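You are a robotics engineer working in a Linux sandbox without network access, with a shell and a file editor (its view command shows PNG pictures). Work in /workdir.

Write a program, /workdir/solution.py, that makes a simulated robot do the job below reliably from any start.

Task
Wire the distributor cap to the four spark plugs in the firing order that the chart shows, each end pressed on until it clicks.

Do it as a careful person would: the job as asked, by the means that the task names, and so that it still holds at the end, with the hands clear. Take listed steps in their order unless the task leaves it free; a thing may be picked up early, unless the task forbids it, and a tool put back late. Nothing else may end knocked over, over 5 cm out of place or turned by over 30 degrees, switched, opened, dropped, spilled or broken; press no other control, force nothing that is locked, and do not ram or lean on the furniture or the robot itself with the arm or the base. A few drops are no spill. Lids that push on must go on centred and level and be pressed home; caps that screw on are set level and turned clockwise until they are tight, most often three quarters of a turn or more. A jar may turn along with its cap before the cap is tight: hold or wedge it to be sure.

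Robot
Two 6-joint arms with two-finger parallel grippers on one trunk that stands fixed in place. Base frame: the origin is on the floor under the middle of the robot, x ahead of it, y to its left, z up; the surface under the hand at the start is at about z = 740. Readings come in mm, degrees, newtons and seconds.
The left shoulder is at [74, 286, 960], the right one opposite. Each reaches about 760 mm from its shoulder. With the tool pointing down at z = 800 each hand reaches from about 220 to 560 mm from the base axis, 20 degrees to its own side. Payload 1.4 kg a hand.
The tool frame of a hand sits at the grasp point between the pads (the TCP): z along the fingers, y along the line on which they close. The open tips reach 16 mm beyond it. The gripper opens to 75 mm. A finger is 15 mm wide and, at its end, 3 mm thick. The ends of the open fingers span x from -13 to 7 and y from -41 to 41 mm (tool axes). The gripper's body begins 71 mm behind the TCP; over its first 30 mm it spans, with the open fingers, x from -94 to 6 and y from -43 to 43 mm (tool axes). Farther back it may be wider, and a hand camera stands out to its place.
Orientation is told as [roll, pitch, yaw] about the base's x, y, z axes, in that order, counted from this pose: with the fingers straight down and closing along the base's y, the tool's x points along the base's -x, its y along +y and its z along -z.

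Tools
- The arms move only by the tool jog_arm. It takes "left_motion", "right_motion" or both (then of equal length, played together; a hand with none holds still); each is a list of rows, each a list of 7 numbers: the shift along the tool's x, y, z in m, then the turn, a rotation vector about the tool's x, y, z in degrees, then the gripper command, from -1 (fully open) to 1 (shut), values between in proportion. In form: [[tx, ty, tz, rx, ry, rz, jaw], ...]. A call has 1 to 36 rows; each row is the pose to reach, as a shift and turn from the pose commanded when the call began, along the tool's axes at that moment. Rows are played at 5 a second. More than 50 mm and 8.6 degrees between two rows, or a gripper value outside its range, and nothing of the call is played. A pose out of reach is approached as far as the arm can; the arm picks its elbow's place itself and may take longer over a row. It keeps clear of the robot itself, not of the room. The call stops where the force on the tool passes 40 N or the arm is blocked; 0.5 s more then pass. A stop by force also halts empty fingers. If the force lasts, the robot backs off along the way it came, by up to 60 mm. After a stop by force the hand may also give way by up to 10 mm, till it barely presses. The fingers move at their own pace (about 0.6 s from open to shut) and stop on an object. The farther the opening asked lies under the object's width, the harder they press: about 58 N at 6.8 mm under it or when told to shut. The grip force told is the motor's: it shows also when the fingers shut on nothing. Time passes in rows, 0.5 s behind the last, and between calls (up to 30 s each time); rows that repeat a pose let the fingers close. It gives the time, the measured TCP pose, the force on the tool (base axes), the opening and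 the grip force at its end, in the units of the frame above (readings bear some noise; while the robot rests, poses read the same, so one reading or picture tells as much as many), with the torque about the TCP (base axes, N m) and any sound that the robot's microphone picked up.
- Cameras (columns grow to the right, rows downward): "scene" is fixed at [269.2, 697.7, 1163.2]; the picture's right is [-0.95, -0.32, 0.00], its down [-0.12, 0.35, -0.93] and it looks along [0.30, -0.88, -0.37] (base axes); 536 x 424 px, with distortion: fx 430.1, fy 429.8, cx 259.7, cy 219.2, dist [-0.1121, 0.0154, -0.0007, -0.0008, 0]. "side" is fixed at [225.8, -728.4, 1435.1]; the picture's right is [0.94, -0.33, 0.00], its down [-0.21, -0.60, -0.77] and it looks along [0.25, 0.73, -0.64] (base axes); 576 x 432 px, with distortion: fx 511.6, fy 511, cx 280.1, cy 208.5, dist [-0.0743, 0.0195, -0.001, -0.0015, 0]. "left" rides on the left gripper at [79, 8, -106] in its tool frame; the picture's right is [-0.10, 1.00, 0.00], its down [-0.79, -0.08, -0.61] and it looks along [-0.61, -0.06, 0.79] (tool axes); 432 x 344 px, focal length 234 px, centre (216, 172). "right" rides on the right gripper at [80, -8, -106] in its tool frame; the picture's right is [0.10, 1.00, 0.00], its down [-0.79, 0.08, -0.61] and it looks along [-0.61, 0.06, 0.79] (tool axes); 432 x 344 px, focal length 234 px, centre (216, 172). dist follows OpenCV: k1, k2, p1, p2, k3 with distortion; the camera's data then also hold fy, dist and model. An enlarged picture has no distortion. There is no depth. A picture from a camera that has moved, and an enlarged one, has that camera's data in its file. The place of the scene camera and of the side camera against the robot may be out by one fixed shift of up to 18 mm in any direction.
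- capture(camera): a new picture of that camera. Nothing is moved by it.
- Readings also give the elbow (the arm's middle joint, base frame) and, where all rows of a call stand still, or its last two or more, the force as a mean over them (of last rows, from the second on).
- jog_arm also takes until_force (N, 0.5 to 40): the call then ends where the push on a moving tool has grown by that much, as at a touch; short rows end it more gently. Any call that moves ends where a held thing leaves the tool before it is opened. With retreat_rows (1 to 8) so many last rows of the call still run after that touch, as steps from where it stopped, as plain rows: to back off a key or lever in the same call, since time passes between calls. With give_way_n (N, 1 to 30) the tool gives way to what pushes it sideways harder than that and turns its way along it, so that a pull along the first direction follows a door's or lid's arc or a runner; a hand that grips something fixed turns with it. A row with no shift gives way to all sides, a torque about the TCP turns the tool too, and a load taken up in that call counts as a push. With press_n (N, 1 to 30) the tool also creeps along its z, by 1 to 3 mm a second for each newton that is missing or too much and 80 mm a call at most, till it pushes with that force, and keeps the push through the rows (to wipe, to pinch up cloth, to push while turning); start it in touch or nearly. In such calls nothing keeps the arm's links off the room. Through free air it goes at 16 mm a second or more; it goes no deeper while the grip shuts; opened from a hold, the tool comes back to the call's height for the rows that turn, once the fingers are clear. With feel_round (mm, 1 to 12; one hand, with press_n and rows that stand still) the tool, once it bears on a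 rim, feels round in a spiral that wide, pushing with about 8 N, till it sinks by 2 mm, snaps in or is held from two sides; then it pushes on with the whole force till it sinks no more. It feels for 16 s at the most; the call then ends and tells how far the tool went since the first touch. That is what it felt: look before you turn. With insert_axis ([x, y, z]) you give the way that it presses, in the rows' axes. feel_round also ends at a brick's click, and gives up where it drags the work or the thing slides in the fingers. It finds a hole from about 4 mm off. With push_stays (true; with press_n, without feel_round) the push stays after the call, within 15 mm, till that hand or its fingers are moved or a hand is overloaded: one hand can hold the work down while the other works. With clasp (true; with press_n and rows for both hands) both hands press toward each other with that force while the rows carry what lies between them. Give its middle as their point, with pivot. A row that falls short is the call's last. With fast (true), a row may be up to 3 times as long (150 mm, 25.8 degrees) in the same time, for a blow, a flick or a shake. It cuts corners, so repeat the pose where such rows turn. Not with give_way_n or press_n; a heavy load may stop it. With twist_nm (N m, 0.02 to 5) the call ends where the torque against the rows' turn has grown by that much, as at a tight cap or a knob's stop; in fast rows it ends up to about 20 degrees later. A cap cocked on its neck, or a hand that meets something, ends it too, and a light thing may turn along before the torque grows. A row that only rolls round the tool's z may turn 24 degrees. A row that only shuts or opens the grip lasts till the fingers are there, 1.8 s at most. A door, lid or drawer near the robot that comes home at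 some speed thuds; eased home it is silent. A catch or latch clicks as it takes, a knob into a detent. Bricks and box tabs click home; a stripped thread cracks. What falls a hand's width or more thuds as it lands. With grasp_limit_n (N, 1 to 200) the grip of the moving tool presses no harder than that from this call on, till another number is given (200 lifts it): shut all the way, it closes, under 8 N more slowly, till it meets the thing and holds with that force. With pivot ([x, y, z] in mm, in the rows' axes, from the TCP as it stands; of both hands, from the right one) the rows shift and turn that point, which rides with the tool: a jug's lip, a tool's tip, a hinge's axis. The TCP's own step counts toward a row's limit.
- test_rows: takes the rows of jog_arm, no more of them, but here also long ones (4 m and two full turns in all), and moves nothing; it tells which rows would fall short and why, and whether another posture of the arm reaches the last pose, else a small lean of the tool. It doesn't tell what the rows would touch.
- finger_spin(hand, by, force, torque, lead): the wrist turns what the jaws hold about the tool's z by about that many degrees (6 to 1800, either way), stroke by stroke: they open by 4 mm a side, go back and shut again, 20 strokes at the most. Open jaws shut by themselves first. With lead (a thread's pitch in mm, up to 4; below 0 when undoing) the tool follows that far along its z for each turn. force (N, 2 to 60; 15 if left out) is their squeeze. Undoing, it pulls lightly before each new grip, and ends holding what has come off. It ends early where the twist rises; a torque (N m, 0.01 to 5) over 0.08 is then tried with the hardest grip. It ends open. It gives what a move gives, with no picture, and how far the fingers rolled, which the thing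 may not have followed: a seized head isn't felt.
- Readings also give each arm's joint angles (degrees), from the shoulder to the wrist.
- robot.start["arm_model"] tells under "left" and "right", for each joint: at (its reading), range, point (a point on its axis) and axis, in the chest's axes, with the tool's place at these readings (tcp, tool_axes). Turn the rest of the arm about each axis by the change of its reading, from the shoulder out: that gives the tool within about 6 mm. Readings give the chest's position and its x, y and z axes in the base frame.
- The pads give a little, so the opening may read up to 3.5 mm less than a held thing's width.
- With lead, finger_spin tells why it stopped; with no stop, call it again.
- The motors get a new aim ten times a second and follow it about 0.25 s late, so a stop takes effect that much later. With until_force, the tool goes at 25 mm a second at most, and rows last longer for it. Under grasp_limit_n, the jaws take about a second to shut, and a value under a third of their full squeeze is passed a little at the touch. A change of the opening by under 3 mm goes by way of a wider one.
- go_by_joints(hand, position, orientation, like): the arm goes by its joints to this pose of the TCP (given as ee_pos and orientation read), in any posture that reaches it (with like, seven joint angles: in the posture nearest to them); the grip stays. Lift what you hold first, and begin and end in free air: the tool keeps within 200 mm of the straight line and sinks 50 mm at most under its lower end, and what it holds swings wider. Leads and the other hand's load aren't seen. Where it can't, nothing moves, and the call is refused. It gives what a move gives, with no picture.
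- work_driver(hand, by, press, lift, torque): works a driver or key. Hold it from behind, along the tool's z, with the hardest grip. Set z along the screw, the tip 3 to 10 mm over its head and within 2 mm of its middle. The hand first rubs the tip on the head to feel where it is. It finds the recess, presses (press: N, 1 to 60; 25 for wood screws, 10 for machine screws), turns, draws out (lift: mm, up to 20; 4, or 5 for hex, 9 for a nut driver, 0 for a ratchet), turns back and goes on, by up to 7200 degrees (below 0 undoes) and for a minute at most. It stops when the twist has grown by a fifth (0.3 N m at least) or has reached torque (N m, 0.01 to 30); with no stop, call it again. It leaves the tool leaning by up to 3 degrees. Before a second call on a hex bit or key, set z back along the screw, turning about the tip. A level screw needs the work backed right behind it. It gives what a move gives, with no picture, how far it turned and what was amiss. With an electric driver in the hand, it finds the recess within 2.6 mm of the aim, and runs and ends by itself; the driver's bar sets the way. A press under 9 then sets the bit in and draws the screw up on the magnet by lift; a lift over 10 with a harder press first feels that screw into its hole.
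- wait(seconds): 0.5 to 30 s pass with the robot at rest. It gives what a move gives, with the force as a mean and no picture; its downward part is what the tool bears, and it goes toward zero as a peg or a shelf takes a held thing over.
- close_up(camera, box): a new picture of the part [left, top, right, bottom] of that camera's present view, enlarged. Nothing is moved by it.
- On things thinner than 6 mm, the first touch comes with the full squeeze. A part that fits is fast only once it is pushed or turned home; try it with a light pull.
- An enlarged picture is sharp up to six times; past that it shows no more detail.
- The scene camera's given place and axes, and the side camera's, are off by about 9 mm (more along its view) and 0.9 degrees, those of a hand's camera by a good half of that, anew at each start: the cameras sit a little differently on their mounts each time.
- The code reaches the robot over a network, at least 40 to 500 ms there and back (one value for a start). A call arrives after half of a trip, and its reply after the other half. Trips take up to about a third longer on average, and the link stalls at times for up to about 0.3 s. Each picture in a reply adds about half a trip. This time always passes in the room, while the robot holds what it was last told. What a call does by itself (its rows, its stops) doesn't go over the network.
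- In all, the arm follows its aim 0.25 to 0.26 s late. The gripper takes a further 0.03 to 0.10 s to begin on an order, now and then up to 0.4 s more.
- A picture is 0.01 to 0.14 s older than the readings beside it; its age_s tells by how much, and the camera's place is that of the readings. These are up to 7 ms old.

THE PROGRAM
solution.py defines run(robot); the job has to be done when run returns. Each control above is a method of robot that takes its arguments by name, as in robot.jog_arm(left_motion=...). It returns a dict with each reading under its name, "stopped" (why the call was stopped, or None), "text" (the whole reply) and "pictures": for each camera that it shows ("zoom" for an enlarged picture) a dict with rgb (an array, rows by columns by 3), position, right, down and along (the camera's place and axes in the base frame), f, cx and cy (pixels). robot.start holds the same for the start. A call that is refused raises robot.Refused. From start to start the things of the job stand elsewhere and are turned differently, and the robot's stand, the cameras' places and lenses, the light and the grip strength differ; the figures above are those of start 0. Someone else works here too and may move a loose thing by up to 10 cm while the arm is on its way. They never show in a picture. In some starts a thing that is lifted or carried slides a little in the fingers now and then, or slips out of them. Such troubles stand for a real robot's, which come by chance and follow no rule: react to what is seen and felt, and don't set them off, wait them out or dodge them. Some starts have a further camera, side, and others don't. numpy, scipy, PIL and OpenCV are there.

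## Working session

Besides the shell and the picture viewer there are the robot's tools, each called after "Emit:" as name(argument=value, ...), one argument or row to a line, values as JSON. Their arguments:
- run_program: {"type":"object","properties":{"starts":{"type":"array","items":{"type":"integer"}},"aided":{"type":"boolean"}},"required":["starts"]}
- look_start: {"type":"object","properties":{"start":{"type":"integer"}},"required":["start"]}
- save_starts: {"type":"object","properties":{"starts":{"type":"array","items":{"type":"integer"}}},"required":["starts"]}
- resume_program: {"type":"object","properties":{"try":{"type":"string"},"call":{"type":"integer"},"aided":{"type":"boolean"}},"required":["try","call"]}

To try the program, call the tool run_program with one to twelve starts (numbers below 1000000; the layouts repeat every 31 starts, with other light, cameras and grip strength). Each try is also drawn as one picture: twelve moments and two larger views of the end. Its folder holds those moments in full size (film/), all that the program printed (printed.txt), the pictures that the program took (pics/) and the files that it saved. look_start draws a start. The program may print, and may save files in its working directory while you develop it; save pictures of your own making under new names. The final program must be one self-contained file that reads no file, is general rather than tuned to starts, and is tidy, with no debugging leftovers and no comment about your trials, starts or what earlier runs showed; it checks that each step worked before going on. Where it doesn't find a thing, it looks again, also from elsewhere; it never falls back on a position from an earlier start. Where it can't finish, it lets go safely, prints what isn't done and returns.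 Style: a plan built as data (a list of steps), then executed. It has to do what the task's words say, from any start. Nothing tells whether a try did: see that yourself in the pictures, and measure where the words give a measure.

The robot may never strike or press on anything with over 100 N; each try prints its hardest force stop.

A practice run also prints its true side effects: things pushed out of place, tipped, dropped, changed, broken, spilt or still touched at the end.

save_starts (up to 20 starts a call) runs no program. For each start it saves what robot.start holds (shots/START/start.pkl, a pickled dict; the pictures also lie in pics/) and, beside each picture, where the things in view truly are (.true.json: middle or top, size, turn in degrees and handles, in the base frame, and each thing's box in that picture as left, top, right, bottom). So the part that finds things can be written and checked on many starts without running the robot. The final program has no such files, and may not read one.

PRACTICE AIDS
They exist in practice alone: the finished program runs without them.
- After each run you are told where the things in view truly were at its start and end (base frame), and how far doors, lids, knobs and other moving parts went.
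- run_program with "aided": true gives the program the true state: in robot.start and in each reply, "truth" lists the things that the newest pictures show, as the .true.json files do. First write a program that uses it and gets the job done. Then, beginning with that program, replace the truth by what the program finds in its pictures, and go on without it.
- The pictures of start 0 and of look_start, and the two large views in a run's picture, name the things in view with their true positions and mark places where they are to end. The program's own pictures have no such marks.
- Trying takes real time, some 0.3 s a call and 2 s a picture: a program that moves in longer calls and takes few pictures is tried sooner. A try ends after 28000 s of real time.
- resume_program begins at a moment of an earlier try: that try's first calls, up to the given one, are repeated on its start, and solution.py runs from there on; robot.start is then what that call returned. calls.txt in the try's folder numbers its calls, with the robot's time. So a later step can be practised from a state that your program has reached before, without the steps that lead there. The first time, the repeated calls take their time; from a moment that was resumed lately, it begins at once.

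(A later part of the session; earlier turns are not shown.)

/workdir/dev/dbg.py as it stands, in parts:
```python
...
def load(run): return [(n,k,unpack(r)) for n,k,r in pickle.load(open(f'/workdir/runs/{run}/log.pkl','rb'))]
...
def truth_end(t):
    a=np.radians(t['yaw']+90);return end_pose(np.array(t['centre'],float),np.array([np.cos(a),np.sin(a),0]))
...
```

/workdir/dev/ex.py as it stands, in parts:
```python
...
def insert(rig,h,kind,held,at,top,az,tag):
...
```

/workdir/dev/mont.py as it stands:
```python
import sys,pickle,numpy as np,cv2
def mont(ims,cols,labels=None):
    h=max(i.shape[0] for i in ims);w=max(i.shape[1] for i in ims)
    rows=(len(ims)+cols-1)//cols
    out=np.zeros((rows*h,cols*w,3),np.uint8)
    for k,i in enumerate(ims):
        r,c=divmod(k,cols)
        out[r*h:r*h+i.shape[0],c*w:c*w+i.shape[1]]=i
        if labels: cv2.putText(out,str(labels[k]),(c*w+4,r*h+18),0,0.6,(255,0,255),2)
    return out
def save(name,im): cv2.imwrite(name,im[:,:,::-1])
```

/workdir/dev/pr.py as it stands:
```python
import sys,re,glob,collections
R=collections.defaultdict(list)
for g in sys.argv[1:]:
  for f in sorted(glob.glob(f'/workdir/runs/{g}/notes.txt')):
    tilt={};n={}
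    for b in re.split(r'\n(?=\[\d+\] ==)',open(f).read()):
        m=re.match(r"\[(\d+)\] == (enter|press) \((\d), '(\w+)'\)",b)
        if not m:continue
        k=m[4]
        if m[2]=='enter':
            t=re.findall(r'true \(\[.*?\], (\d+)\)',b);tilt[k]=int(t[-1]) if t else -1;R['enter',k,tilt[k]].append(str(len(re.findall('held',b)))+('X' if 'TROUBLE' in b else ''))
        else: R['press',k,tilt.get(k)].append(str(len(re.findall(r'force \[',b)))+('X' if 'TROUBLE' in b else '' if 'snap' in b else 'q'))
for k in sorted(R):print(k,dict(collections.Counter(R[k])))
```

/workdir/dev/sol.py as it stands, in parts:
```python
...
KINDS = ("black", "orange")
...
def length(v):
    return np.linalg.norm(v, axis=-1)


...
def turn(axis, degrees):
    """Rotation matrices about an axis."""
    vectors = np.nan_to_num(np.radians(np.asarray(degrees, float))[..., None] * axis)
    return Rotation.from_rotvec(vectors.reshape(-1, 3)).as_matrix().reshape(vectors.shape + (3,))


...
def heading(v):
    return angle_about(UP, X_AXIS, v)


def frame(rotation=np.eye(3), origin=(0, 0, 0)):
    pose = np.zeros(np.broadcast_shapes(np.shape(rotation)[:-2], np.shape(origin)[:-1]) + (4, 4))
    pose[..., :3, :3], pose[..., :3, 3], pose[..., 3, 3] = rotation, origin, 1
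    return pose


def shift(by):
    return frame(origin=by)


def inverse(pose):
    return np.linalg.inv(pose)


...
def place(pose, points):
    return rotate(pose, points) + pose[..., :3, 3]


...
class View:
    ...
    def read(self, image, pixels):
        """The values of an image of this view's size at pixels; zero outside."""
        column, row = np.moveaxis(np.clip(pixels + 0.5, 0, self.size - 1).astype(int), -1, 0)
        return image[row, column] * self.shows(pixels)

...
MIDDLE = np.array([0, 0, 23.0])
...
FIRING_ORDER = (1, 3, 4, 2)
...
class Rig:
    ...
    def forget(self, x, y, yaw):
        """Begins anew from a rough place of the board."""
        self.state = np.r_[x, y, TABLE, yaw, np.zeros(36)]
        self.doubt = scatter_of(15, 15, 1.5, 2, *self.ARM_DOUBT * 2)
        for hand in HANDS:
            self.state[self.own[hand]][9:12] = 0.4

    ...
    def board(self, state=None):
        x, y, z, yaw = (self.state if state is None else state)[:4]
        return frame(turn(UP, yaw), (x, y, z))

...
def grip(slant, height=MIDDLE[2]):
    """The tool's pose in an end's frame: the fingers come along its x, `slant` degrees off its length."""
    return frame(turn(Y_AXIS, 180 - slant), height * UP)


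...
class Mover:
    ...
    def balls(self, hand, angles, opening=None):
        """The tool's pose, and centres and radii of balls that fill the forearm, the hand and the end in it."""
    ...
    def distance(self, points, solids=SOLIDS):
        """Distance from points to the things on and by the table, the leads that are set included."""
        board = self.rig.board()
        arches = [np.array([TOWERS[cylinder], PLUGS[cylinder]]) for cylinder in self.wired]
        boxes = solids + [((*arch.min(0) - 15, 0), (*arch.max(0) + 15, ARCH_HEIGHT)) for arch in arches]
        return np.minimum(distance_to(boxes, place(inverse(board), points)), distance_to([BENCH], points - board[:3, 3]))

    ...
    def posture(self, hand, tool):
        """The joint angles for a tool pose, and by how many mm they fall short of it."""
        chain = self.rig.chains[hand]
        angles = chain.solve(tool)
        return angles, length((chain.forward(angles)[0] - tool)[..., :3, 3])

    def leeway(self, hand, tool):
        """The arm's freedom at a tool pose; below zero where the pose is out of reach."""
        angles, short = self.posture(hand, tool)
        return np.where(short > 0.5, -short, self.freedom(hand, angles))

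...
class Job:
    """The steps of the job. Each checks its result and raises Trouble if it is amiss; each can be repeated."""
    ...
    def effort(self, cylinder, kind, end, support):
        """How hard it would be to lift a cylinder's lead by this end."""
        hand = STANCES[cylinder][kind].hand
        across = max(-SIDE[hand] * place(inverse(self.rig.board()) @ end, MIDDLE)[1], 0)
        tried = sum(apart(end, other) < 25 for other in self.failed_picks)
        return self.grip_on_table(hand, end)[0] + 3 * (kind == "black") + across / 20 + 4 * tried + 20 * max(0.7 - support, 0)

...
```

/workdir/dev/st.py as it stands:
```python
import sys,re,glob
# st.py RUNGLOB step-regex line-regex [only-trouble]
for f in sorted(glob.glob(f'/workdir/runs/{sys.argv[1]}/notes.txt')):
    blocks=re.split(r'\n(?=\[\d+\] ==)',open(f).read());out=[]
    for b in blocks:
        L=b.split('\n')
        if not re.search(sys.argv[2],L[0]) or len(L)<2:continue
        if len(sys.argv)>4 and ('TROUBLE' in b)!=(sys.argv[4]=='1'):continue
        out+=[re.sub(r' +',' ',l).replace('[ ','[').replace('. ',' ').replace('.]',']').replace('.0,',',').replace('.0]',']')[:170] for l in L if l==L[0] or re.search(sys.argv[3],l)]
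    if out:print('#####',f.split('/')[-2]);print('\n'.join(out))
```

```bash
cd /workdir && ls shots | tr '\n' ' '; ls shots/22 shots/22/pics; python3 -c "
import json,glob
for f in sorted(glob.glob('shots/22/pics/*.true.json'))[:1]+sorted(glob.glob('shots/22/*.true.json'))[:1]:print(f,json.load(open(f)))" | cut -c1-2500; cat dev/dbg.py; ls dev/*.pkl
```

```text
0 1 10 11 12 13 14 15 16 17 18 19 2 20 21 22 23 24 25 26 27 28 29 3 30 4 5 6 7 8 9 shots/22:
pics
start.pkl

shots/22/pics:
000_left.json
000_left.png
000_left.true.json
000_right.json
000_right.png
000_right.true.json
000_scene.json
000_scene.png
000_scene.true.json
000_side.json
000_side.png
000_side.true.json
shots/22/pics/000_left.true.json {'time_s': 0.0, 'things': [{'name': 'ignition lead', 'centre': [449.0, 232.0, 745.0], 'corners': [[513.0, 213.0, 743.0], [514.0, 244.0, 744.0], [370.0, 255.0, 749.0], [371.0, 207.0, 749.0]], 'top_z': 749.0, 'box': [315, 116, 362, 181]}, {'name': 'black lead end', 'centre': [349.0, 255.0, 748.0], 'size': [17.0, 17.0, 47.0], 'yaw': -89.0, 'tilt': 90, 'foot_top_z': [740.0, 757.0], 'box': [356, 86, 372, 116]}, {'name': 'orange lead end', 'centre': [350.0, 207.0, 749.0], 'size': [18.0, 18.0, 46.0], 'yaw': -89.0, 'tilt': 90, 'foot_top_z': [740.0, 758.0], 'box': [326, 88, 342, 119]}, {'name': 'ignition lead', 'centre': [372.0, 156.0, 745.0], 'corners': [[437.0, 172.0, 744.0], [422.0, 199.0, 744.0], [292.0, 137.0, 749.0], [317.0, 96.0, 749.0]], 'top_z': 749.0, 'box': [264, 73, 324, 151]}, {'name': 'black lead end', 'centre': [274.0, 126.0, 748.0], 'size': [17.0, 17.0, 47.0], 'yaw': -59.0, 'tilt': 90, 'foot_top_z': [740.0, 757.0], 'box': [276, 44, 296, 75]}, {'name': 'orange lead end', 'centre': [299.0, 85.0, 749.0], 'size': [18.0, 18.0, 46.0], 'yaw': -59.0, 'tilt': 90, 'foot_top_z':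 [740.0, 758.0], 'box': [244, 63, 267, 94]}, {'name': 'ignition lead', 'centre': [347.0, -166.0, 783.0], 'corners': [[389.0, -204.0, 825.0], [300.0, -100.0, 749.0], [296.0, -147.0, 749.0], [367.0, -220.0, 805.0]], 'top_z': 825.0, 'box': [74, 94, 145, 169]}, {'name': 'black lead end', 'centre': [279.0, -98.0, 749.0], 'size': [17.0, 17.0, 47.0], 'yaw': -95.0, 'tilt': 89, 'foot_top_z': [740.0, 757.0], 'box': [132, 62, 146, 94]}, {'name': 'orange lead end', 'centre': [275.0, -145.0, 749.0], 'size': [18.0, 18.0, 46.0], 'yaw': -95.0, 'tilt': 90, 'foot_top_z': [740.0, 758.0], 'box': [99, 62, 117, 94]}, {'name': 'ignition lead', 'centre': [408.0, -309.0, 745.0], 'corners': [[475.0, -308.0, 744.0], [465.0, -278.0, 744.0], [326.0, -312.0, 749.0], [341.0, -357.0, 749.0]], 'top_z': 749.0, 'box': [15, 117, 89, 180]}, {'name': 'black lead end', 'centre': [305.0, -319.0, 748.0], 'size': [17.0, 17.0, 47.0], 'yaw': -71.0, 'tilt': 90, 'foot_top_z': [740.0, 757.0], 'box': [8, 94, 36, 119]}, {'name': 'orange lead end', 'centre': [321.0, -364.0, 749.0], 'size': [18.0, 18.0, 46.0], 'yaw': -71.0, 'tilt': 90, 'foot_top_z': [740.0, 758.0], 'box': [0, 106, 18, 129]}]}
import sys,pickle,time,copy;sys.path.insert(0,'/workdir/dev')
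from sol import *
import sol
from mont import mont,save
np.set_printoptions(suppress=True,precision=1,linewidth=200)
def pack(r):
    r=dict(r)
    if r.get('pictures'): r['pictures']={k:{**p,'rgb':cv2.imencode('.png',p['rgb'])[1]} for k,p in r['pictures'].items()}
    return r
def unpack(r):
    r=dict(r)
    if r.get('pictures'): r['pictures']={k:{**p,'rgb':p['rgb'] if p['rgb'].ndim==3 else cv2.imdecode(p['rgb'],1)} for k,p in r['pictures'].items()}
    return r
def load(run): return [(n,k,unpack(r)) for n,k,r in pickle.load(open(f'/workdir/runs/{run}/log.pkl','rb'))]
_f=None
def note(*a):
    global _f
    if _f is None:_f=open('notes.txt','w')
    print(*a,file=_f,flush=True)
def image(view,sc=2): return cv2.resize(np.clip(view.rgb,0,255).astype(np.uint8),None,fx=sc,fy=sc,interpolation=cv2.INTER_CUBIC)
def overlay(im,view,shape,pose,sc=2,reach=3):
    p,n,k=shape.outline(view,pose)
    if len(p):
        w=place(pose,p);o,wt=match_edges(view,w,n,k,reach)
        for u,a,b in zip(view.project(w),o,wt):
            cv2.circle(im,tuple(int(round(x*4)) for x in (u+.5)*sc-.5),4,(0,255,0) if b>.5 and abs(a)<1.2 else (255,0,255),-1,shift=2)
    return im
def draw(view,shape,pose,sc=2): return overlay(image(view,sc),view,shape,pose,sc)
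def truth_end(t):
    a=np.radians(t['yaw']+90);return end_pose(np.array(t['centre'],float),np.array([np.cos(a),np.sin(a),0]))
class Tap:
    """records every call; answers the first n calls from an earlier log"""
    def __init__(s,robot,run=None,n=0):
        s.old=load(run)[:n+1] if run else [('start',{},robot.start)]
        s._r=robot;s.start=s.old[0][2];s.Refused=getattr(robot,'Refused',KeyError);s.log=[s.old[0]]
    def __getattr__(s,name):
        def g(**kw):
            k=len(s.log)
            if k<len(s.old):
                assert s.old[k][0]==name,(k,name,s.old[k][0])
                r=s.old[k][2]
            else:
                if s._r is None: raise StopIteration
                r=getattr(s._r,name)(**kw)
            s.log.append((name,kw,r));return r
        return g
    def dump(s): pickle.dump([(n,k,pack(r)) for n,k,r in s.log],open('log.pkl','wb'))
def cases(run):
    L=load(run)
    for c in pickle.load(open(f'/workdir/runs/{run}/cases.pkl','rb')):
        c['calls']=[v[0] for v in c['views']];c['hand']=c['views'][0][1];c['truth']=L[c['calls'][0]][2].get('truth',[]);c['run']=run
        c['views']=[View(list(L[k][2]['pictures'].values())[0],p,b) for k,h,p,b in c['views']]
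        yield c
dev/boards.pkl
dev/body.pkl
dev/cal.pkl
dev/surv.pkl
```

```bash
cd /workdir && export OMP_NUM_THREADS=1 && cat > dev/t31.py <<'E'
import sys;sys.path.insert(0,'/workdir/dev')
from dbg import *
import json,glob,itertools
B=pickle.load(open('dev/boards.pkl','rb'))
def leads(s):
    found={}
    for f in glob.glob(f'shots/{s}/pics/*.true.json'):
        for t in json.load(open(f))['things']:
            if 'end' in t['name']:found[tuple(t['centre'])]=t
    bl=[t for t in found.values() if t['name'][0]=='b'];og=[t for t in found.values() if t['name'][0]=='o']
    out=[]
    for b in bl:
        o=min(og,key=lambda o:length(np.array(o['centre'])-b['centre']-47*np.array([np.cos(np.radians(b['yaw'])),np.sin(np.radians(b['yaw'])),0])))
        out.append(dict(black=truth_end(b),orange=truth_end(o)))
    return sorted(out,key=lambda l:-l['black'][1,3])
def job_for(s):
    d=pickle.load(open(f'/workdir/shots/{s}/start.pkl','rb'))
    class R: start=d
    job=Job(R());b=B[s];job.rig.forget(b[0],b[1],b[-1] if len(b)==3 else b[3]);return job
if __name__=='__main__':
  print(B[22])
  for s in range(31):
    job=job_for(s);L=leads(s);M=np.zeros((len(L),4,2))
    for j,c in enumerate(FIRING_ORDER):
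        job.wired[:]=FIRING_ORDER[:j]
        for i,l in enumerate(L):
            M[i,j]=[job.effort(c,k,l[k],1) for k in KINDS]
    m=M.min(-1)
    if len(L)<4:print(s,'only',len(L));continue
    best=min(itertools.permutations(range(4)),key=lambda p:sum(m[i,j]**2 for j,i in enumerate(p)))
    print(s,'best',best,np.array([m[i,j] for j,i in enumerate(best)]),'worst lead',m.min(1).round(1).tolist())
    if max(m[i,j] for j,i in enumerate(best))>9 or s in(22,29,23):
        for i,l in enumerate(L):print('    ',place(inverse(job.rig.board())@l['black'],MIDDLE)[:2].round(),round(heading(l['black'][:3,2])),M[i].round().astype(int).tolist())
E
time python3 dev/t31.py
```

```text
(np.float64(500.0), np.float64(-55.0), np.float64(0.0))
0 best (0, 1, 2, 3) [0. 3. 0. 8.] worst lead [0.0, 3.0, 0.0, 8.0]
1 best (0, 1, 2, 3) [2.5 3.  0.  6.6] worst lead [2.5, 3.0, 0.0, 6.6]
2 best (0, 2, 3, 1) [2.5 2.2 0.  2.5] worst lead [2.5, 2.5, 2.2, 0.0]
3 best (0, 1, 2, 3) [0. 3. 0. 3.] worst lead [0.0, 0.8, 0.0, 3.0]
4 best (0, 1, 2, 3) [0.8 5.5 0.8 3. ] worst lead [0.8, 5.0, 0.8, 3.0]
5 best (1, 0, 2, 3) [2.5 3.  0.8 5.5] worst lead [0.0, 2.5, 0.8, 5.5]
6 best (0, 1, 2, 3) [2.5 5.5 0.8 3. ] worst lead [2.5, 5.5, 0.8, 0.0]
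7 best (1, 2, 3, 0) [0. 0. 0. 0.] worst lead [0.0, 0.0, 0.0, 0.0]
8 best (1, 2, 3, 0) [6.5 2.5 0.  0.8] worst lead [0.8, 6.5, 2.5, 0.0]
9 best (0, 2, 3, 1) [0.  0.  0.  0.8] worst lead [0.0, 0.8, 0.0, 0.0]
10 best (0, 1, 2, 3) [2.5 3.  0.8 5.5] worst lead [2.5, 0.0, 0.8, 5.5]
11 best (1, 0, 2, 3) [0. 3. 0. 3.] worst lead [3.0, 0.0, 0.0, 3.0]
12 best (0, 2, 3, 1) [0.  6.5 2.5 0. ] worst lead [0.0, 0.0, 6.5, 2.5]
13 best (1, 2, 3, 0) [5.  0.  0.8 0. ] worst lead [0.0, 5.0, 0.0, 0.8]
14 best (0, 1, 2, 3) [2.5 3.  0.  3.8] worst lead [2.5, 3.0, 0.0, 3.8]
15 best (0, 1, 2, 3) [ 0.   3.   3.8 20.2] worst lead [0.0, 0.0, 3.8, 20.2]
     [-158.  322.] -31 [[353, 0], [3, 98], [3, 98], [356, 0]]
     [-85. 215.] 35 [[22, 0], [3, 46], [3, 46], [37, 0]]
     [-261.  -96.] 9 [[11, 86], [16, 4], [16, 4], [41, 86]]
     [-195. -272.] -27 [[20, 543], [299, 53], [299, 53], [20, 543]]
16 best (0, 2, 3, 1) [0.  9.6 0.8 0. ] worst lead [0.0, 0.0, 9.6, 0.8]
     [-156.  232.] -32 [[90, 0], [3, 16], [3, 16], [92, 5]]
     [-263.  231.] -2 [[25, 0], [3, 10], [3, 10], [25, 0]]
     [-222.  -60.] -16 [[22, 78], [50, 10], [50, 10], [47, 78]]
     [ -88. -214.] 8 [[4, 1034], [749, 1], [749, 1], [4, 1034]]
17 best (1, 0, 2, 3) [5.  3.  6.5 3. ] worst lead [0.0, 5.0, 6.5, 3.0]
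18 best (0, 2, 3, 1) [6.5 0.  0.  0. ] worst lead [6.5, 0.0, 0.0, 0.0]
19 best (0, 1, 2, 3) [2.5 5.5 0.  3. ] worst lead [2.5, 5.0, 0.0, 3.0]
20 best (0, 1, 2, 3) [0.8 3.  0.8 3. ] worst lead [0.8, 0.0, 0.8, 3.0]
21 best (0, 2, 3, 1) [0.  2.5 0.  0.8] worst lead [0.0, 0.8, 2.5, 0.0]
22 best (0, 2, 3, 1) [ 0.  17.8  0.   0. ] worst lead [0.0, 0.0, 17.8, 0.0]
     [-151.  310.] 1 [[249, 0], [3, 29], [3, 29], [249, 0]]
     [-226.  181.] 31 [[17, 0], [3, 12], [3, 12], [17, 0]]
     [-221.  -43.] -5 [[22, 22], [47, 18], [47, 18], [45, 42]]
     [-195. -264.] 19 [[3, 1132], [848, 0], [848, 0], [3, 1132]]
23 best (1, 0, 2, 3) [16.   3.   0.   3.8] worst lead [0.0, 16.0, 0.0, 3.8]
     [-182.  282.] 25 [[24, 0], [3, 18], [3, 18], [24, 0]]
     [-227.  129.] -2 [[25, 16], [29, 35], [29, 35], [33, 31]]
     [-246. -162.] -27 [[3, 369], [147, 0], [147, 0], [3, 369]]
     [-100. -272.] 3 [[4, 1683], [1425, 10], [1425, 10], [4, 1691]]
24 best (1, 2, 3, 0) [4.8 0.  5.  0. ] worst lead [0.0, 4.8, 0.0, 5.0]
25 best (1, 2, 3, 0) [5.  5.  0.  0.8] worst lead [0.8, 5.0, 5.0, 0.0]
26 best (0, 2, 3, 1) [0.  2.5 0.8 2.5] worst lead [0.0, 2.5, 2.5, 0.8]
27 best (1, 2, 3, 0) [0.8 0.  0.  2.5] worst lead [2.5, 0.8, 0.0, 0.0]
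28 best (0, 2, 3, 1) [0.8 6.5 0.  0. ] worst lead [0.8, 0.0, 6.5, 0.0]
29 best (0, 1, 2, 3) [0.  8.  0.8 3. ] worst lead [0.0, 8.0, 0.8, 0.0]
     [-202.  283.] -19 [[20, 0], [3, 12], [3, 12], [20, 0]]
     [-227.  160.] -8 [[12, 17], [8, 44], [8, 44], [16, 26]]
     [-231.  -99.] 3 [[19, 433], [162, 1], [162, 1], [30, 433]]
     [-192. -241.] 15 [[3, 1502], [1217, 0], [1217, 0], [3, 1502]]
30 best (0, 2, 3, 1) [0.8 5.  0.  6.5] worst lead [0.8, 6.5, 5.0, 0.0]
real	0m7.812s
user	0m7.115s
sys	0m0.310s
```

```bash
cd /workdir && python3 dev/st.py '023_*' 'enter' 'held|tip|TROUBLE|!!' 1 | head -120; python3 dev/pr.py '023_*' | tail -40
```

```text
##### 023_start1
[57] == enter (1, 'black') t 68.0
[60] held [0.7 0.1 -2.2] slant 75 tip [4.8 1.6 9.2] true ([479, -85, 904], 3) bearing 68
[60] tip [4.8 1.6 9.2]
[65] held [3.3 1.2 -5.5] slant 79 tip [-5.3 0.2 7.8] true ([481, -90, 904], 1) bearing 68
[65] tip [-5.3 0.2 7.8]
[69] held [1.8 -0.1 -4.6] slant 81 tip [1 -4.8 7.4] true ([483, -86, 903], 6) bearing 68
[69] tip [1 -4.8 7.4]
[72] held [2.5 -0.1 -4.2] slant 78 tip [2.2 3.4 5.4] true ([476, -85, 901], 7) bearing 68
[72] tip [2.2 3.4 5.4]
[76] held [2 -0.1 -4.9] slant 81 tip [2 -2.4 5.9] true ([483, -84, 902], 3) bearing 68
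[76] tip [2 -2.4 5.9]
[77] tip [6.2 -0.7 -1.3]
[81] held [3.8 0.8 -6 ] slant 80 tip [-4.8 3.1 5.2] true ([477, -90, 902], 6) bearing 68
[81] tip [-4.8 3.1 5.2]
[82] tip [-5.8 1.4 -5.7]
[82] TROUBLE enter (1, 'black') the black end did not find its post
##### 023_start12
[107] == enter (3, 'black') t 151.3
[110] held [-4.7 0 3.8] slant 64 tip [0.9 -1 6.1] true ([529, -45, 901], 2) bearing -72
[110] tip [0.9 -1 6.1]
[111] tip [0.3 -0.2 -1.7]
[116] held [-4.6 0 3.8] slant 65 tip [-2 1.1 4.7] true ([530, -42, 900], 3) bearing -72
[116] tip [-2 1.1 4.7]
[117] tip [-0.4 -0.7 -2 ]
[120] held [-4.7 0 4 ] slant 64 tip [2.5 1.2 4.9] true ([531, -45, 900], 4) bearing -72
[120] tip [2.5 1.2 4.9]
[121] tip [1.9 0 -1.7]
[124] held [-4.6 0 3.9] slant 64 tip [-0.4 -0.7 7 ] true ([528, -44, 902], 3) bearing -72
[124] tip [-0.4 -0.7 7 ]
[125] tip [-3.9 -2.8 -1.4]
[130] held [-4.7 0 3.9] slant 64 tip [5 1.2 4.2] true ([532, -48, 900], 3) bearing -72
[130] tip [5 1.2 4.2]
[131] tip [4.1 0.3 -1.6]
[136] held [-4.6 0 3.8] slant 64 tip [-6 -2.5 5.8] true ([525, -39, 901], 3) bearing -72
[136] tip [-6 -2.5 5.8]
[137] tip [-6.6 -0.7 -1.5]
[137] TROUBLE enter (3, 'black') the black end did not find its post
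##### 023_start22
[61] == enter (1, 'orange') t 78.5
[64] held [-7.5 -0.1 14.9] slant 59 tip [4.5 -0.4 5.6] true ([366, 14, 849], 1) bearing -32
[64] tip [4.5 -0.4 5.6]
[68] held [-7.8 -0.2 15.3] slant 57 tip [0.9 0.5 5.6] true ([363, 16, 850], 4) bearing -32
[68] tip [0.9 0.5 5.6]
[69] tip [-0.8 -0 -0.3]
[72] held [-9.6 -0.3 20.9] slant 69 tip [3.3 -0.6 5.5] true ([365, 14, 851], 5) bearing -32
[72] tip [3.3 -0.6 5.5]
[73] tip [2.5 0.7 -0.6]
[76] held [-8.8 -0.3 17.4] slant 65 tip [-2.4 1.4 8.5] true ([358, 21, 851], 7) bearing -32
[76] tip [-2.4 1.4 8.5]
[77] tip [-21.3 3.3 -27.5]
[82] held [-7.4 -0.3 16.7] slant 62 tip [-4.2 -0.9 -5.6] true ([357, 18, 839], 0) bearing -32
[82] tip [-4.2 -0.9 -5.6]
[87] held [-7.7 -0.1 15.4] slant 58 tip [-0.5 -0.7 10.8] true ([361, 17, 855], 1) bearing -32
[87] tip [-0.5 -0.7 10.8]
[87] TROUBLE enter (1, 'orange') the orange end did not find its post
('enter', 'black', 0) {'1': 18, '2': 2}
('enter', 'black', 1) {'1': 17, '2': 2}
('enter', 'black', 2) {'1': 4, '2': 2}
('enter', 'black', 3) {'6X': 1, '1': 1}
('enter', 'black', 4) {'2': 1}
('enter', 'black', 6) {'6X': 1}
('enter', 'orange', 0) {'1': 5}
('enter', 'orange', 1) {'1': 21, '2': 1, '6X': 1, '3': 1}
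('enter', 'orange', 2) {'1': 10, '3': 1, '2': 1}
('enter', 'orange', 3) {'1': 3, '2': 1}
('enter', 'orange', 5) {'1': 1}
('enter', 'orange', 9) {'1': 1}
('press', 'black', 0) {'1': 20}
('press', 'black', 1) {'1': 17, '3': 1}
('press', 'black', 2) {'1': 5, '3': 1}
('press', 'black', 3) {'1': 1}
('press', 'black', 4) {'1': 1}
('press', 'orange', 0) {'1': 5}
('press', 'orange', 1) {'1': 22, '2': 1}
('press', 'orange', 2) {'1': 11, '3': 1}
('press', 'orange', 3) {'1': 4}
('press', 'orange', 5) {'1': 1}
('press', 'orange', 9) {'1': 1}
```

```bash
cd /workdir && sed -n 268,296p runs/023_start6/notes.txt | cut -c1-220; tail -12 runs/023_start11/notes.txt | cut -c1-220; python3 - <<'E'
import sys;sys.path.insert(0,'dev')
from dbg import *
for run,ks in (('023_start6',range(231,240)),):
    L=load(run)
    for k in ks:
        n,a,r=L[k]
        if n=='jog_arm':print(k,{x:len(y) for x,y in a.items()},r['left_ee_pos'],r['left_orientation'],r['left_joint angles'],r['right_joint angles'],re.findall(r'out of reach.*?\)',r['text'])[:1])
print(L[0][2]['arm_model']['left']['range'])
E
```

```text
[225] == pick_up (2,) t 330.6
[225]   minimise [-1. -4. -3. -1.  2.  2.  0. -1.  1. -0.  0.  1.] cost 4.84 -> 0.01 1.2s
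[227]   ends black []
[227]   ends orange []
[228]   ends black []
[228]   ends orange []
[230]   ends black [([-58.0, 329.0, 7.0], 0.83)]
[230]   ends orange [([-34.0, 287.0, 7.0], 1.0)]
[231]   ends black []
[231]   ends orange []
[231]   chose left orange [-34.4 286.6   7. ] heading 26 cost 0.8
[233]   ends orange []
[233] TROUBLE pick_up (2,) the orange end is no longer where it was seen
[233] == recover () t 341.6
[234]   !! short ('1', 'joint 4 at its end (1 is at the shoulder)', '7.0') {'left_motion': 4, 'right_motion': 4}
[234] == pick_up (2,) t 343.0
[235]   !! short ('2', 'joint 4 at its end (1 is at the shoulder)', '24.0') {'left_motion': 10, 'right_motion': 10}
[235] TROUBLE pick_up (2,) joint 4 at its end (1 is at the shoulder)
[235] == recover () t 344.1
[236]   !! short ('1', 'joint 4 at its end (1 is at the shoulder)', '9.0') {'left_motion': 3, 'right_motion': 3}
[236] == pick_up (2,) t 345.0
[237]   !! short ('2', 'joint 4 at its end (1 is at the shoulder)', '11.0') {'left_motion': 9, 'right_motion': 9}
[237] TROUBLE pick_up (2,) joint 4 at its end (1 is at the shoulder)
[237] == recover () t 346.1
[238]   !! short ('1', 'joint 4 at its end (1 is at the shoulder)', '13.0') {'left_motion': 2, 'right_motion': 2}
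[238] == pick_up (2,) t 347.0
[240]   ends black [([-59.0, 323.0, 8.0], 0.85)]
[240]   ends orange [([-40.0, 279.0, 9.0], 0.67)]
[241]   ends black []
[262]   SEATED orange [  0.5  -1.4 -17.7]
[262] == let_go (2,) t 439.3
[265]   !! short ('1', "the arm would meet the robot's body", '4.0') {'right_motion': 6, 'left_motion': 6}
[266]   !! short ('1', "the arm would meet the robot's body", '9.0') {'right_motion': 6, 'left_motion': 6}
[267]   !! short ('1', "the arm would meet the robot's body", '15.0') {'right_motion': 11, 'left_motion': 11}
[267] == rest () t 445.3
[267]   minimise [-2.  3.  5. -0.  1.  0.  1. -1. -1.  2.  2. -1.] cost 1.08 -> 0.02 1.2s
[268]   !! short ('15', 'joint 4 at its end (1 is at the shoulder)', '14.0') {'left_motion': 18, 'right_motion': 18}
[268] TROUBLE rest () joint 4 at its end (1 is at the shoulder)
[268] == recover () t 451.0
[269] == rest () t 452.2
[270] END t 454.0
232 {'left_motion': 7, 'right_motion': 7} [519.3, 97.5, 811.8] [-10.3, 6.3, 23.4] [16.7, 72.2, 0.0, 30.8, 75.0, 78.1, 40.8] [-1.0, 1.8, 0.0, 96.2, 83.6, 90.4, 1.6] []
234 {'left_motion': 4, 'right_motion': 4} [508.8, 99.8, 801.5] [-8.7, 8.5, 23.5] [16.7, 72.7, 0.0, 32.8, 75.4, 77.9, 40.8] [-1.0, 1.8, 0.0, 96.3, 83.6, 90.4, 1.6] ['out of reach, approached as far as the arm can: row 1 (row 1: joint 4 at its end (1 is at the shoulder)']
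235 {'left_motion': 10, 'right_motion': 10} [473.2, 81.1, 837.3] [-6.6, 11.0, 20.8] [20.1, 65.3, 0.0, 39.6, 79.0, 77.8, 41.1] [-4.7, 1.7, 0.0, 97.8, 83.4, 90.6, -1.9] ['out of reach, approached as far as the arm can: row 2 (row 2: joint 4 at its end (1 is at the shoulder)']
236 {'left_motion': 3, 'right_motion': 3} [467.7, 83.1, 844.3] [-6.3, 11.4, 20.8] [20.1, 63.6, 0.0, 41.5, 79.4, 77.8, 41.1] [-4.8, 1.8, 0.0, 97.7, 83.4, 90.6, -1.9] ['out of reach, approached as far as the arm can: row 1 (row 1: joint 4 at its end (1 is at the shoulder)']
237 {'left_motion': 9, 'right_motion': 9} [426.1, 64.4, 894.8] [-5.6, 11.1, 16.6] [24.6, 52.9, 0.0, 50.1, 81.7, 78.5, 41.3] [-8.8, 1.9, 0.0, 99.1, 82.9, 91.0, -6.2] ['out of reach, approached as far as the arm can: row 2 (row 2: joint 4 at its end (1 is at the shoulder)']
238 {'left_motion': 2, 'right_motion': 2} [420.9, 66.6, 893.5] [-4.9, 11.9, 16.7] [24.6, 52.4, 0.0, 51.5, 81.8, 78.5, 41.3] [-8.8, 1.9, 0.0, 99.1, 82.9, 91.0, -6.2] ['out of reach, approached as far as the arm can: row 1 (row 1: joint 4 at its end (1 is at the shoulder)']
239 {'left_motion': 7, 'right_motion': 7} [247.7, 69.9, 1003.6] [-0.9, 6.4, -0.1] [42.3, 15.8, 0.0, 82.5, 85.8, 85.1, 42.1] [-21.5, 3.0, 0.0, 102.7, 80.7, 92.3, -18.7] []
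[[-148.0, 173.0], [-88.0, 118.0], [0.0, 0.0], [2.0, 175.0], [-88.0, 88.0], [2.0, 178.0], [-118.0, 118.0]]
```

```bash
cd /workdir && python3 - <<'E'
import re,glob,numpy as np
for f in sorted(glob.glob('runs/02[23]_*/notes.txt')):
    blocks=re.split(r'\n(?=\[\d+\] ==)',open(f).read());out=[]
    for b in blocks:
        if '== pick_up' not in b.split('\n')[0]:continue
        E=re.findall(r'ends (\w+) (.*)',b.split('chose')[0])[:8]
        if not E:continue
        pts=[(k[0],np.array(p)) for k,l in E for p,s in eval(l)];u=[]
        for k,p in pts:
            if not any(k==k2 and np.linalg.norm(p-q)<25 for k2,q in u):u.append((k,p))
        out.append(b.split('(')[1][0]+':'+str(sum(k=='b' for k,_ in u))+'b'+str(sum(k=='o' for k,_ in u))+'o')
    print(f.split('/')[1],out[:7])
E
sed -n 12,21p runs/023_start22/notes.txt | cut -c1-250;  sed -n 12,21p runs/023_start29/notes.txt | cut -c1-250; cat dev/dm.py; ls runs/023_start1 | head -70 | tr '\n' ' '
```

```text
022_start0 ['1:4b4o', '3:3b3o', '4:1b2o', '2:0b1o']
022_start1 ['1:4b4o', '3:3b3o', '4:2b2o', '2:1b1o']
022_start12 ['1:4b4o', '3:2b3o', '4:2b2o', '4:3b2o', '4:1b2o', '2:1b0o', '2:1b1o']
022_start15 ['1:4b4o', '3:3b3o', '4:2b2o', '2:1b1o']
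022_start2 ['1:4b4o', '3:3b3o', '4:2b2o', '2:1b1o']
022_start24 ['1:4b4o', '3:4b2o', '4:2b1o', '2:1b0o']
022_start25 ['1:4b4o', '3:3b3o', '4:2b2o', '2:1b1o']
022_start3 ['1:4b3o', '3:4b3o', '4:2b2o', '2:1b1o']
022_start5 ['1:4b4o', '3:3b3o', '4:2b2o', '2:1b1o']
022_start7 ['1:4b4o', '3:3b3o', '4:2b2o', '2:1b2o']
022_start8 ['1:4b4o', '3:3b3o', '4:2b2o', '2:1b1o']
022_start9 ['1:4b4o', '3:3b3o', '4:2b2o', '2:1b1o']
023_start1 ['1:4b4o', '3:3b3o', '4:2b2o', '2:1b1o']
023_start10 ['1:4b4o', '3:3b3o', '4:2b2o', '2:1b1o']
023_start11 ['1:4b4o', '3:3b3o', '4:2b2o', '4:2b2o', '4:2b2o', '2:1b1o']
023_start12 ['1:4b4o', '3:2b3o', '4:1b2o', '2:0b1o']
023_start13 ['1:4b4o', '3:3b3o', '4:2b2o', '2:1b1o']
023_start17 ['1:4b4o', '1:4b4o', '3:4b3o', '4:2b2o', '2:1b1o']
023_start18 ['1:4b4o', '3:3b4o', '4:3b2o', '2:1b2o']
023_start22 ['1:4b4o', '3:3b3o', '4:3b2o', '2:1b1o', '2:2b1o', '2:1b1o', '2:1b1o']
023_start23 ['1:4b4o', '3:3b3o', '4:2b1o', '2:1b1o', '2:1b1o', '2:1b1o']
023_start28 ['1:4b4o', '3:3b3o', '4:2b2o', '2:1b1o']
023_start29 ['1:3b4o', '3:3b3o', '4:2b2o', '2:1b1o', '2:1b1o', '2:0b1o', '2:1b1o']
023_start6 ['1:4b4o', '3:3b3o', '4:2b2o', '2:1b1o', '2:1b1o']
[19] == pick_up (1,) t 23.1
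[21]   ends black [([-233.0, 191.0, 7.0], 0.93), ([-157.0, 319.0, 7.0], 0.83)]
[21]   ends orange [([-157.0, 271.0, 8.0], 0.95), ([-208.0, 150.0, 7.0], 1.0)]
[22]   ends black [([-229.0, -37.0, 8.0], 0.92), ([-201.0, -257.0, 6.0], 0.91)]
[22]   ends orange [([-185.0, -302.0, 8.0], 1.0), ([-232.0, -83.0, 7.0], 1.0)]
[24]   ends black [([-156.0, 321.0, 8.0], 0.92)]
[24]   ends orange [([-154.0, 273.0, 7.0], 1.0), ([-206.0, 151.0, 7.0], 0.98)]
[25]   ends black [([-197.0, -258.0, 8.0], 0.58), ([-227.0, -37.0, 8.0], 1.0)]
[25]   ends orange [([-178.0, -300.0, 8.0], 0.73)]
[25]   chose left orange [-157.  271.    8.] heading -1 cost 0.0
[19] == pick_up (1,) t 24.6
[21]   ends black [([-220.0, 179.0, 9.0], 0.9), ([-195.0, 302.0, 9.0], 0.86)]
[21]   ends orange [([-229.0, 131.0, 10.0], 0.66), ([-212.0, 257.0, 10.0], 0.65)]
[22]   ends black [([-191.0, -227.0, 8.0], 0.86)]
[22]   ends orange [([-229.0, -134.0, 9.0], 0.81), ([-180.0, -274.0, 9.0], 0.91)]
[24]   ends black []
[24]   ends orange []
[25]   ends black []
[25]   ends orange []
[25]   chose left orange [-212.4  256.7    9.8] heading -20 cost 0.0
import sys,glob,os,re;sys.path.insert(0,'/workdir/dev')
from mont import *
# dm.py RUN cols scale regex [a-b]
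run=sorted(glob.glob(f'/workdir/runs/{sys.argv[1]}'))[-1];cols=int(sys.argv[2]);sc=float(sys.argv[3])
fs=[f for f in sorted(glob.glob(run+'/d*.jpg')) if re.search(sys.argv[4],os.path.basename(f))]
if len(sys.argv)>5:
    sel=set()
    for a in sys.argv[5:]:
        x,_,y=a.partition('-');sel|=set(range(int(x),int(y or x)+1))
    fs=[f for f in fs if int(os.path.basename(f)[1:4]) in sel]
ims=[cv2.imread(f)[:,:,::-1] for f in fs]
ims=[cv2.resize(i,(int(432*sc),int(i.shape[0]*432*sc/i.shape[1])),interpolation=cv2.INTER_AREA if 432*sc<=i.shape[1] else cv2.INTER_CUBIC) for i in ims]
save('/workdir/view/a.png',mont(ims,cols,[os.path.basename(f)[1:4]+os.path.basename(f)[8:-4][:9] for f in fs]))
calls.txt cases.pkl d007_001_board.jpg d009_002_board.jpg d011_003_board.jpg d014_004_board.jpg d016_005_board.jpg d018_006_board.jpg d030_007_look_closely.jpg d041_008_find_hanging_end.jpg d041_009_find_hanging_end.jpg d041_010_find_hanging_end.jpg d041_011_find_hanging_end.jpg d042_012_find_hanging_end.jpg d044_013_look_closely.jpg d046_014_look_closely.jpg d048_015_look_closely.jpg d055_016_board.jpg d055_017_line_up.jpg d057_018_board.jpg d057_019_line_up.jpg d060_020_board.jpg d060_021_line_up.jpg d065_022_board.jpg d065_023_line_up.jpg d069_024_board.jpg d069_025_line_up.jpg d072_026_board.jpg d072_027_line_up.jpg d076_028_board.jpg d076_029_line_up.jpg d081_030_board.jpg d081_031_line_up.jpg d093_032_board.jpg d093_033_line_up.jpg d095_034_board.jpg d095_035_line_up.jpg d098_036_board.jpg d098_037_line_up.jpg d103_038_board.jpg d103_039_line_up.jpg d113_040_after_let_go.jpg d123_041_look_closely.jpg d132_042_find_hanging_end.jpg d132_043_find_hanging_end.jpg d132_044_find_hanging_end.jpg d132_045_find_hanging_end.jpg d133_046_find_hanging_end.jpg d133_047_find_hanging_end.jpg d133_048_find_hanging_end.jpg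 d133_049_find_hanging_end.jpg d135_050_look_closely.jpg d137_051_look_closely.jpg d139_052_look_closely.jpg d146_053_board.jpg d146_054_line_up.jpg d148_055_board.jpg d148_056_line_up.jpg d152_057_board.jpg d152_058_line_up.jpg d156_059_board.jpg d156_060_line_up.jpg d166_061_after_let_go.jpg d176_062_look_closely.jpg d188_063_find_hanging_end.jpg d190_064_look_closely.jpg d192_065_look_closely.jpg d194_066_look_closely.jpg d201_067_board.jpg d201_068_line_up.jpg 
```

```bash
cd /workdir && python3 dev/dm.py 023_start1 4 0.8 line_up 55-81
```

```text
(no output)
```

View /workdir/view/a.png

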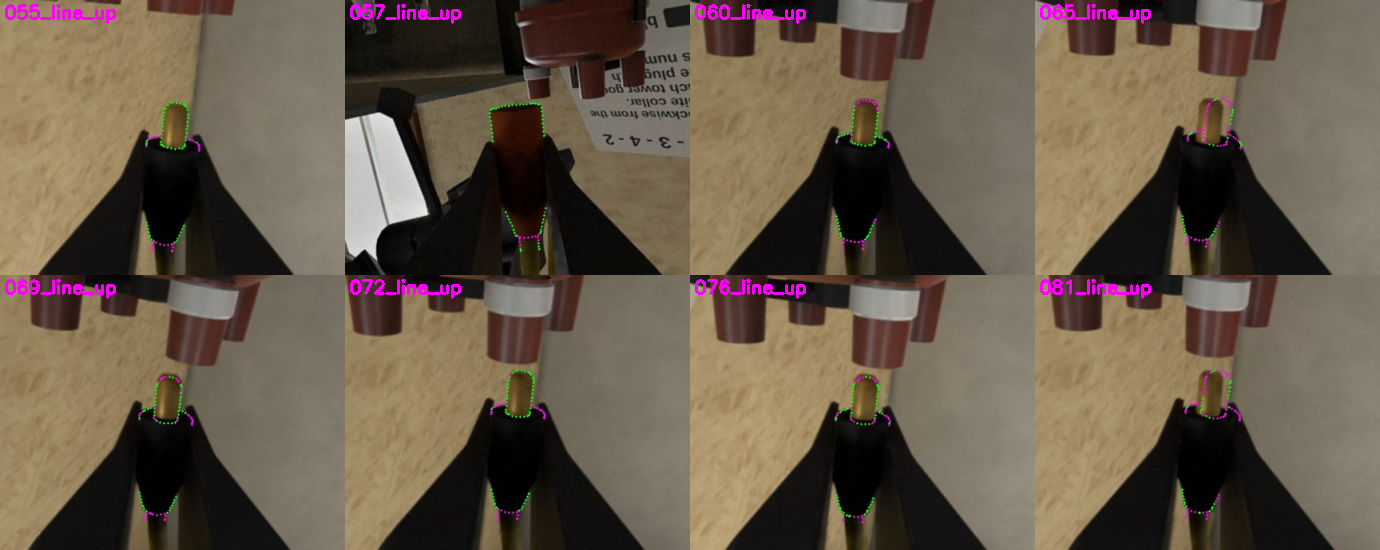

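```bash
cd /workdir && export OMP_NUM_THREADS=1 && cp -r dev/src dev/src_023 && cat dev/ed.py && python3 - <<'E'
import sys;sys.path.insert(0,'dev')
from t31 import *
for s in range(31):print(s,np.round(B[s]),end='; ')
print()
for s,bx,by,i,cases in ((22,501.5,-65,2,((1,'orange'),(1,'black'),(3,'orange'))),(23,501.5,-165,1,((1,'orange'),(1,'black'),(3,'black'))),(29,501.5,-165,1,((1,'orange'),(1,'black'),(3,'black'))),(16,501.5,-65,2,((1,'black'),(3,'orange')))):
    job=job_for(s);job.rig.forget(bx,by,0);L=leads(s)
    for c,k in cases:
        job.wired[:]=FIRING_ORDER[:FIRING_ORDER.index(c)];hand=STANCES[c][k].hand;end=L[i][k]
        slants=np.array([62,70,78,84,90,97,105,118]);
        for h in (23,18):
          grips=np.array([grip(slant,h) @ frame(turn(UP, spin)) for spin in (0,180) for slant in slants])
          tools = shift(np.array([0, 30, 60])[:, None, None] * UP) @ end @ grips
          _, centres, radii = job.mover.balls(hand, job.mover.posture(hand, tools)[0], 45)
          gaps = (job.mover.distance(centres, SOLIDS[2:]) - radii).min((0, -1))
          print(s,c,k,hand,h,'gap',gaps.round().astype(int)[:8],'lee',job.mover.leeway(hand, tools).min(0).round().astype(int))
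E
```

```text
A,B,C,D,P,F=['/workdir/dev/src/'+n+'.py' for n in('a_head','b_vision','c_models','d_robot','e_plan','f_job')]
H='/workdir/dev/harness.py'
def sub(f,a,b):
    s=open(f).read();assert s.count(a)>=1,(f,a);open(f,'w').write(s.replace(a,b))
def cut(f,a,b,new):
    s=open(f).read();i=s.index(a);j=s.index(b,i+1) if b else len(s);open(f,'w').write(s[:i]+new+s[j:])
0 [545. -70.   0.]; 1 [500. -50.   2.]; 2 [535. -70.   0.]; 3 [450. -70.  -4.]; 4 [575. -50.   2.]; 5 [ 505. -165.    0.]; 6 [ 495. -165.    0.]; 7 [465. -65.   0.]; 8 [ 535. -165.    2.]; 9 [455. -70.   0.]; 10 [550. -55.  -2.]; 11 [455. -60.   0.]; 12 [560. -85.   2.]; 13 [505. -75.  -2.]; 14 [505. -55.   2.]; 15 [455. -55.   4.]; 16 [505. -80.   0.]; 17 [550. -70.  -2.]; 18 [550. -65.  -4.]; 19 [555. -60.   4.]; 20 [505. -65.   6.]; 21 [ 495. -180.    0.]; 22 [500. -55.   0.]; 23 [ 515. -155.    0.]; 24 [570. -75.   2.]; 25 [ 505. -130.    0.]; 26 [555. -75.   4.]; 27 [545. -70.   2.]; 28 [550. -75.  -2.]; 29 [ 505. -145.    0.]; 30 [555. -70.   0.]; 
22 1 orange left 23 gap [-18 -23 -23 -14  -4   7  21  39] lee [-53 -35 -17 -10   5  -8 -20 -31  -8  -6  -2   0   0  -9 -17 -35]
22 1 orange left 18 gap [-15 -20 -22 -13  -3   9  24  44] lee [-50 -32 -14 -15   0 -13 -25 -31  -9  -5  -2   0  -5 -14 -22 -40]
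22 1 black right 23 gap [-19 -25 -23 -14  -6   6  19  35] lee [ 22  30  35  21   8  -5 -18 -31 -23 -18 -14 -11  -7  -4 -13 -31]
22 1 black right 18 gap [-23 -30 -23 -14  -4   7  22  40] lee [ 23  31  30  16   3 -10 -23 -31 -22 -18 -13 -10  -7  -9 -18 -36]
22 3 orange right 23 gap [-19 -25 -23 -14  -4   3   6  26] lee [ 25  33  31  17   4  -9 -22 -31 -30 -25 -21 -17 -14 -11 -17 -35]
22 3 orange right 18 gap [-23 -30 -23 -13  -3   3  10  30] lee [ 25  33  27  13  -1 -14 -27 -31 -29 -24 -20 -17 -13 -13 -22 -40]
23 1 orange left 23 gap [-18 -16 -23 -14  -6   4  18  31] lee [-13   7  17  24  15   2 -10 -26 -12  -7  -4  -1   1   3  -4 -24]
23 1 orange left 18 gap [-19 -21 -23 -14  -6   6  20  36] lee [ -6   8  18  23  10  -3 -15 -31 -11  -7  -3  -1   2  -1  -9 -29]
23 1 black right 23 gap [-3  4  3  2  5 12 21 30] lee [ 14  23  31  30  17   4  -9 -24 -18 -13  -9  -6  -4  -1  -3 -22]
23 1 black right 18 gap [-3  3  3  2  5 12 23 35] lee [ 15  24  32  25  12  -1 -14 -29 -17 -13  -9  -6  -3   0  -8 -27]
23 3 black left 23 gap [-22 -16 -10  -5  -3  -3  -2  17] lee [  5  15  24  30  17   4  -8 -24 -17 -12  -9  -6  -4  -1  -3 -22]
23 3 black left 18 gap [-22 -16 -10  -5  -3  -2   1  22] lee [  6  16  25  25  12  -1 -13 -29 -16 -12  -8  -5  -3   0  -8 -27]
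29 1 orange left 23 gap [-14 -16 -15 -12  -1  13  29  49] lee [  3  14  24  16   2 -11 -23 -31 -20 -16 -12  -9  -7 -14 -22 -38]
29 1 orange left 18 gap [-16 -15 -14  -9   2  16  33  54] lee [  5  15  25  11  -2 -16 -28 -31 -20 -15 -11  -9 -10 -19 -26 -43]
29 1 black right 23 gap [16 27 32 33 35 40 49 62] lee [ 16  24  31  20   6  -6 -19 -32  -7  -2   2   5   2  -7 -15 -31]
29 1 black right 18 gap [17 27 33 34 36 42 51 66] lee [ 17  25  29  15   2 -11 -24 -32  -6  -2   3   6  -3 -12 -20 -36]
29 3 black left 23 gap [ 6 14 22 28 29 31 36 51] lee [ 10  20  29  22   9  -4 -16 -32 -25 -21 -17 -14 -12  -9 -15 -31]
29 3 black left 18 gap [ 6 14 23 29 30 32 38 55] lee [ 11  21  30  17   4  -9 -21 -32 -24 -20 -16 -14 -11 -12 -20 -36]
16 1 black right 23 gap [-16 -17 -23 -14  -6   4  17  27] lee [ 27  35  39  25  13   0 -12 -27 -20 -15 -10  -6  -2  -4 -12 -24]
16 1 black right 18 gap [-15 -21 -23 -14  -6   6  18  31] lee [ 28  35  34  21   8  -5 -16 -31 -19 -14  -9  -5  -1  -8 -17 -28]
16 3 orange right 23 gap [-2  6 12 11 12 16 25 39] lee [ 29  36  28  14   1 -12 -24 -31 -28 -23 -18 -14 -10 -15 -24 -36]
16 3 orange right 18 gap [-2  6 11 11 11 16 27 44] lee [ 30  37  23  10  -3 -17 -29 -31 -27 -22 -17 -13 -12 -20 -26 -41]
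```

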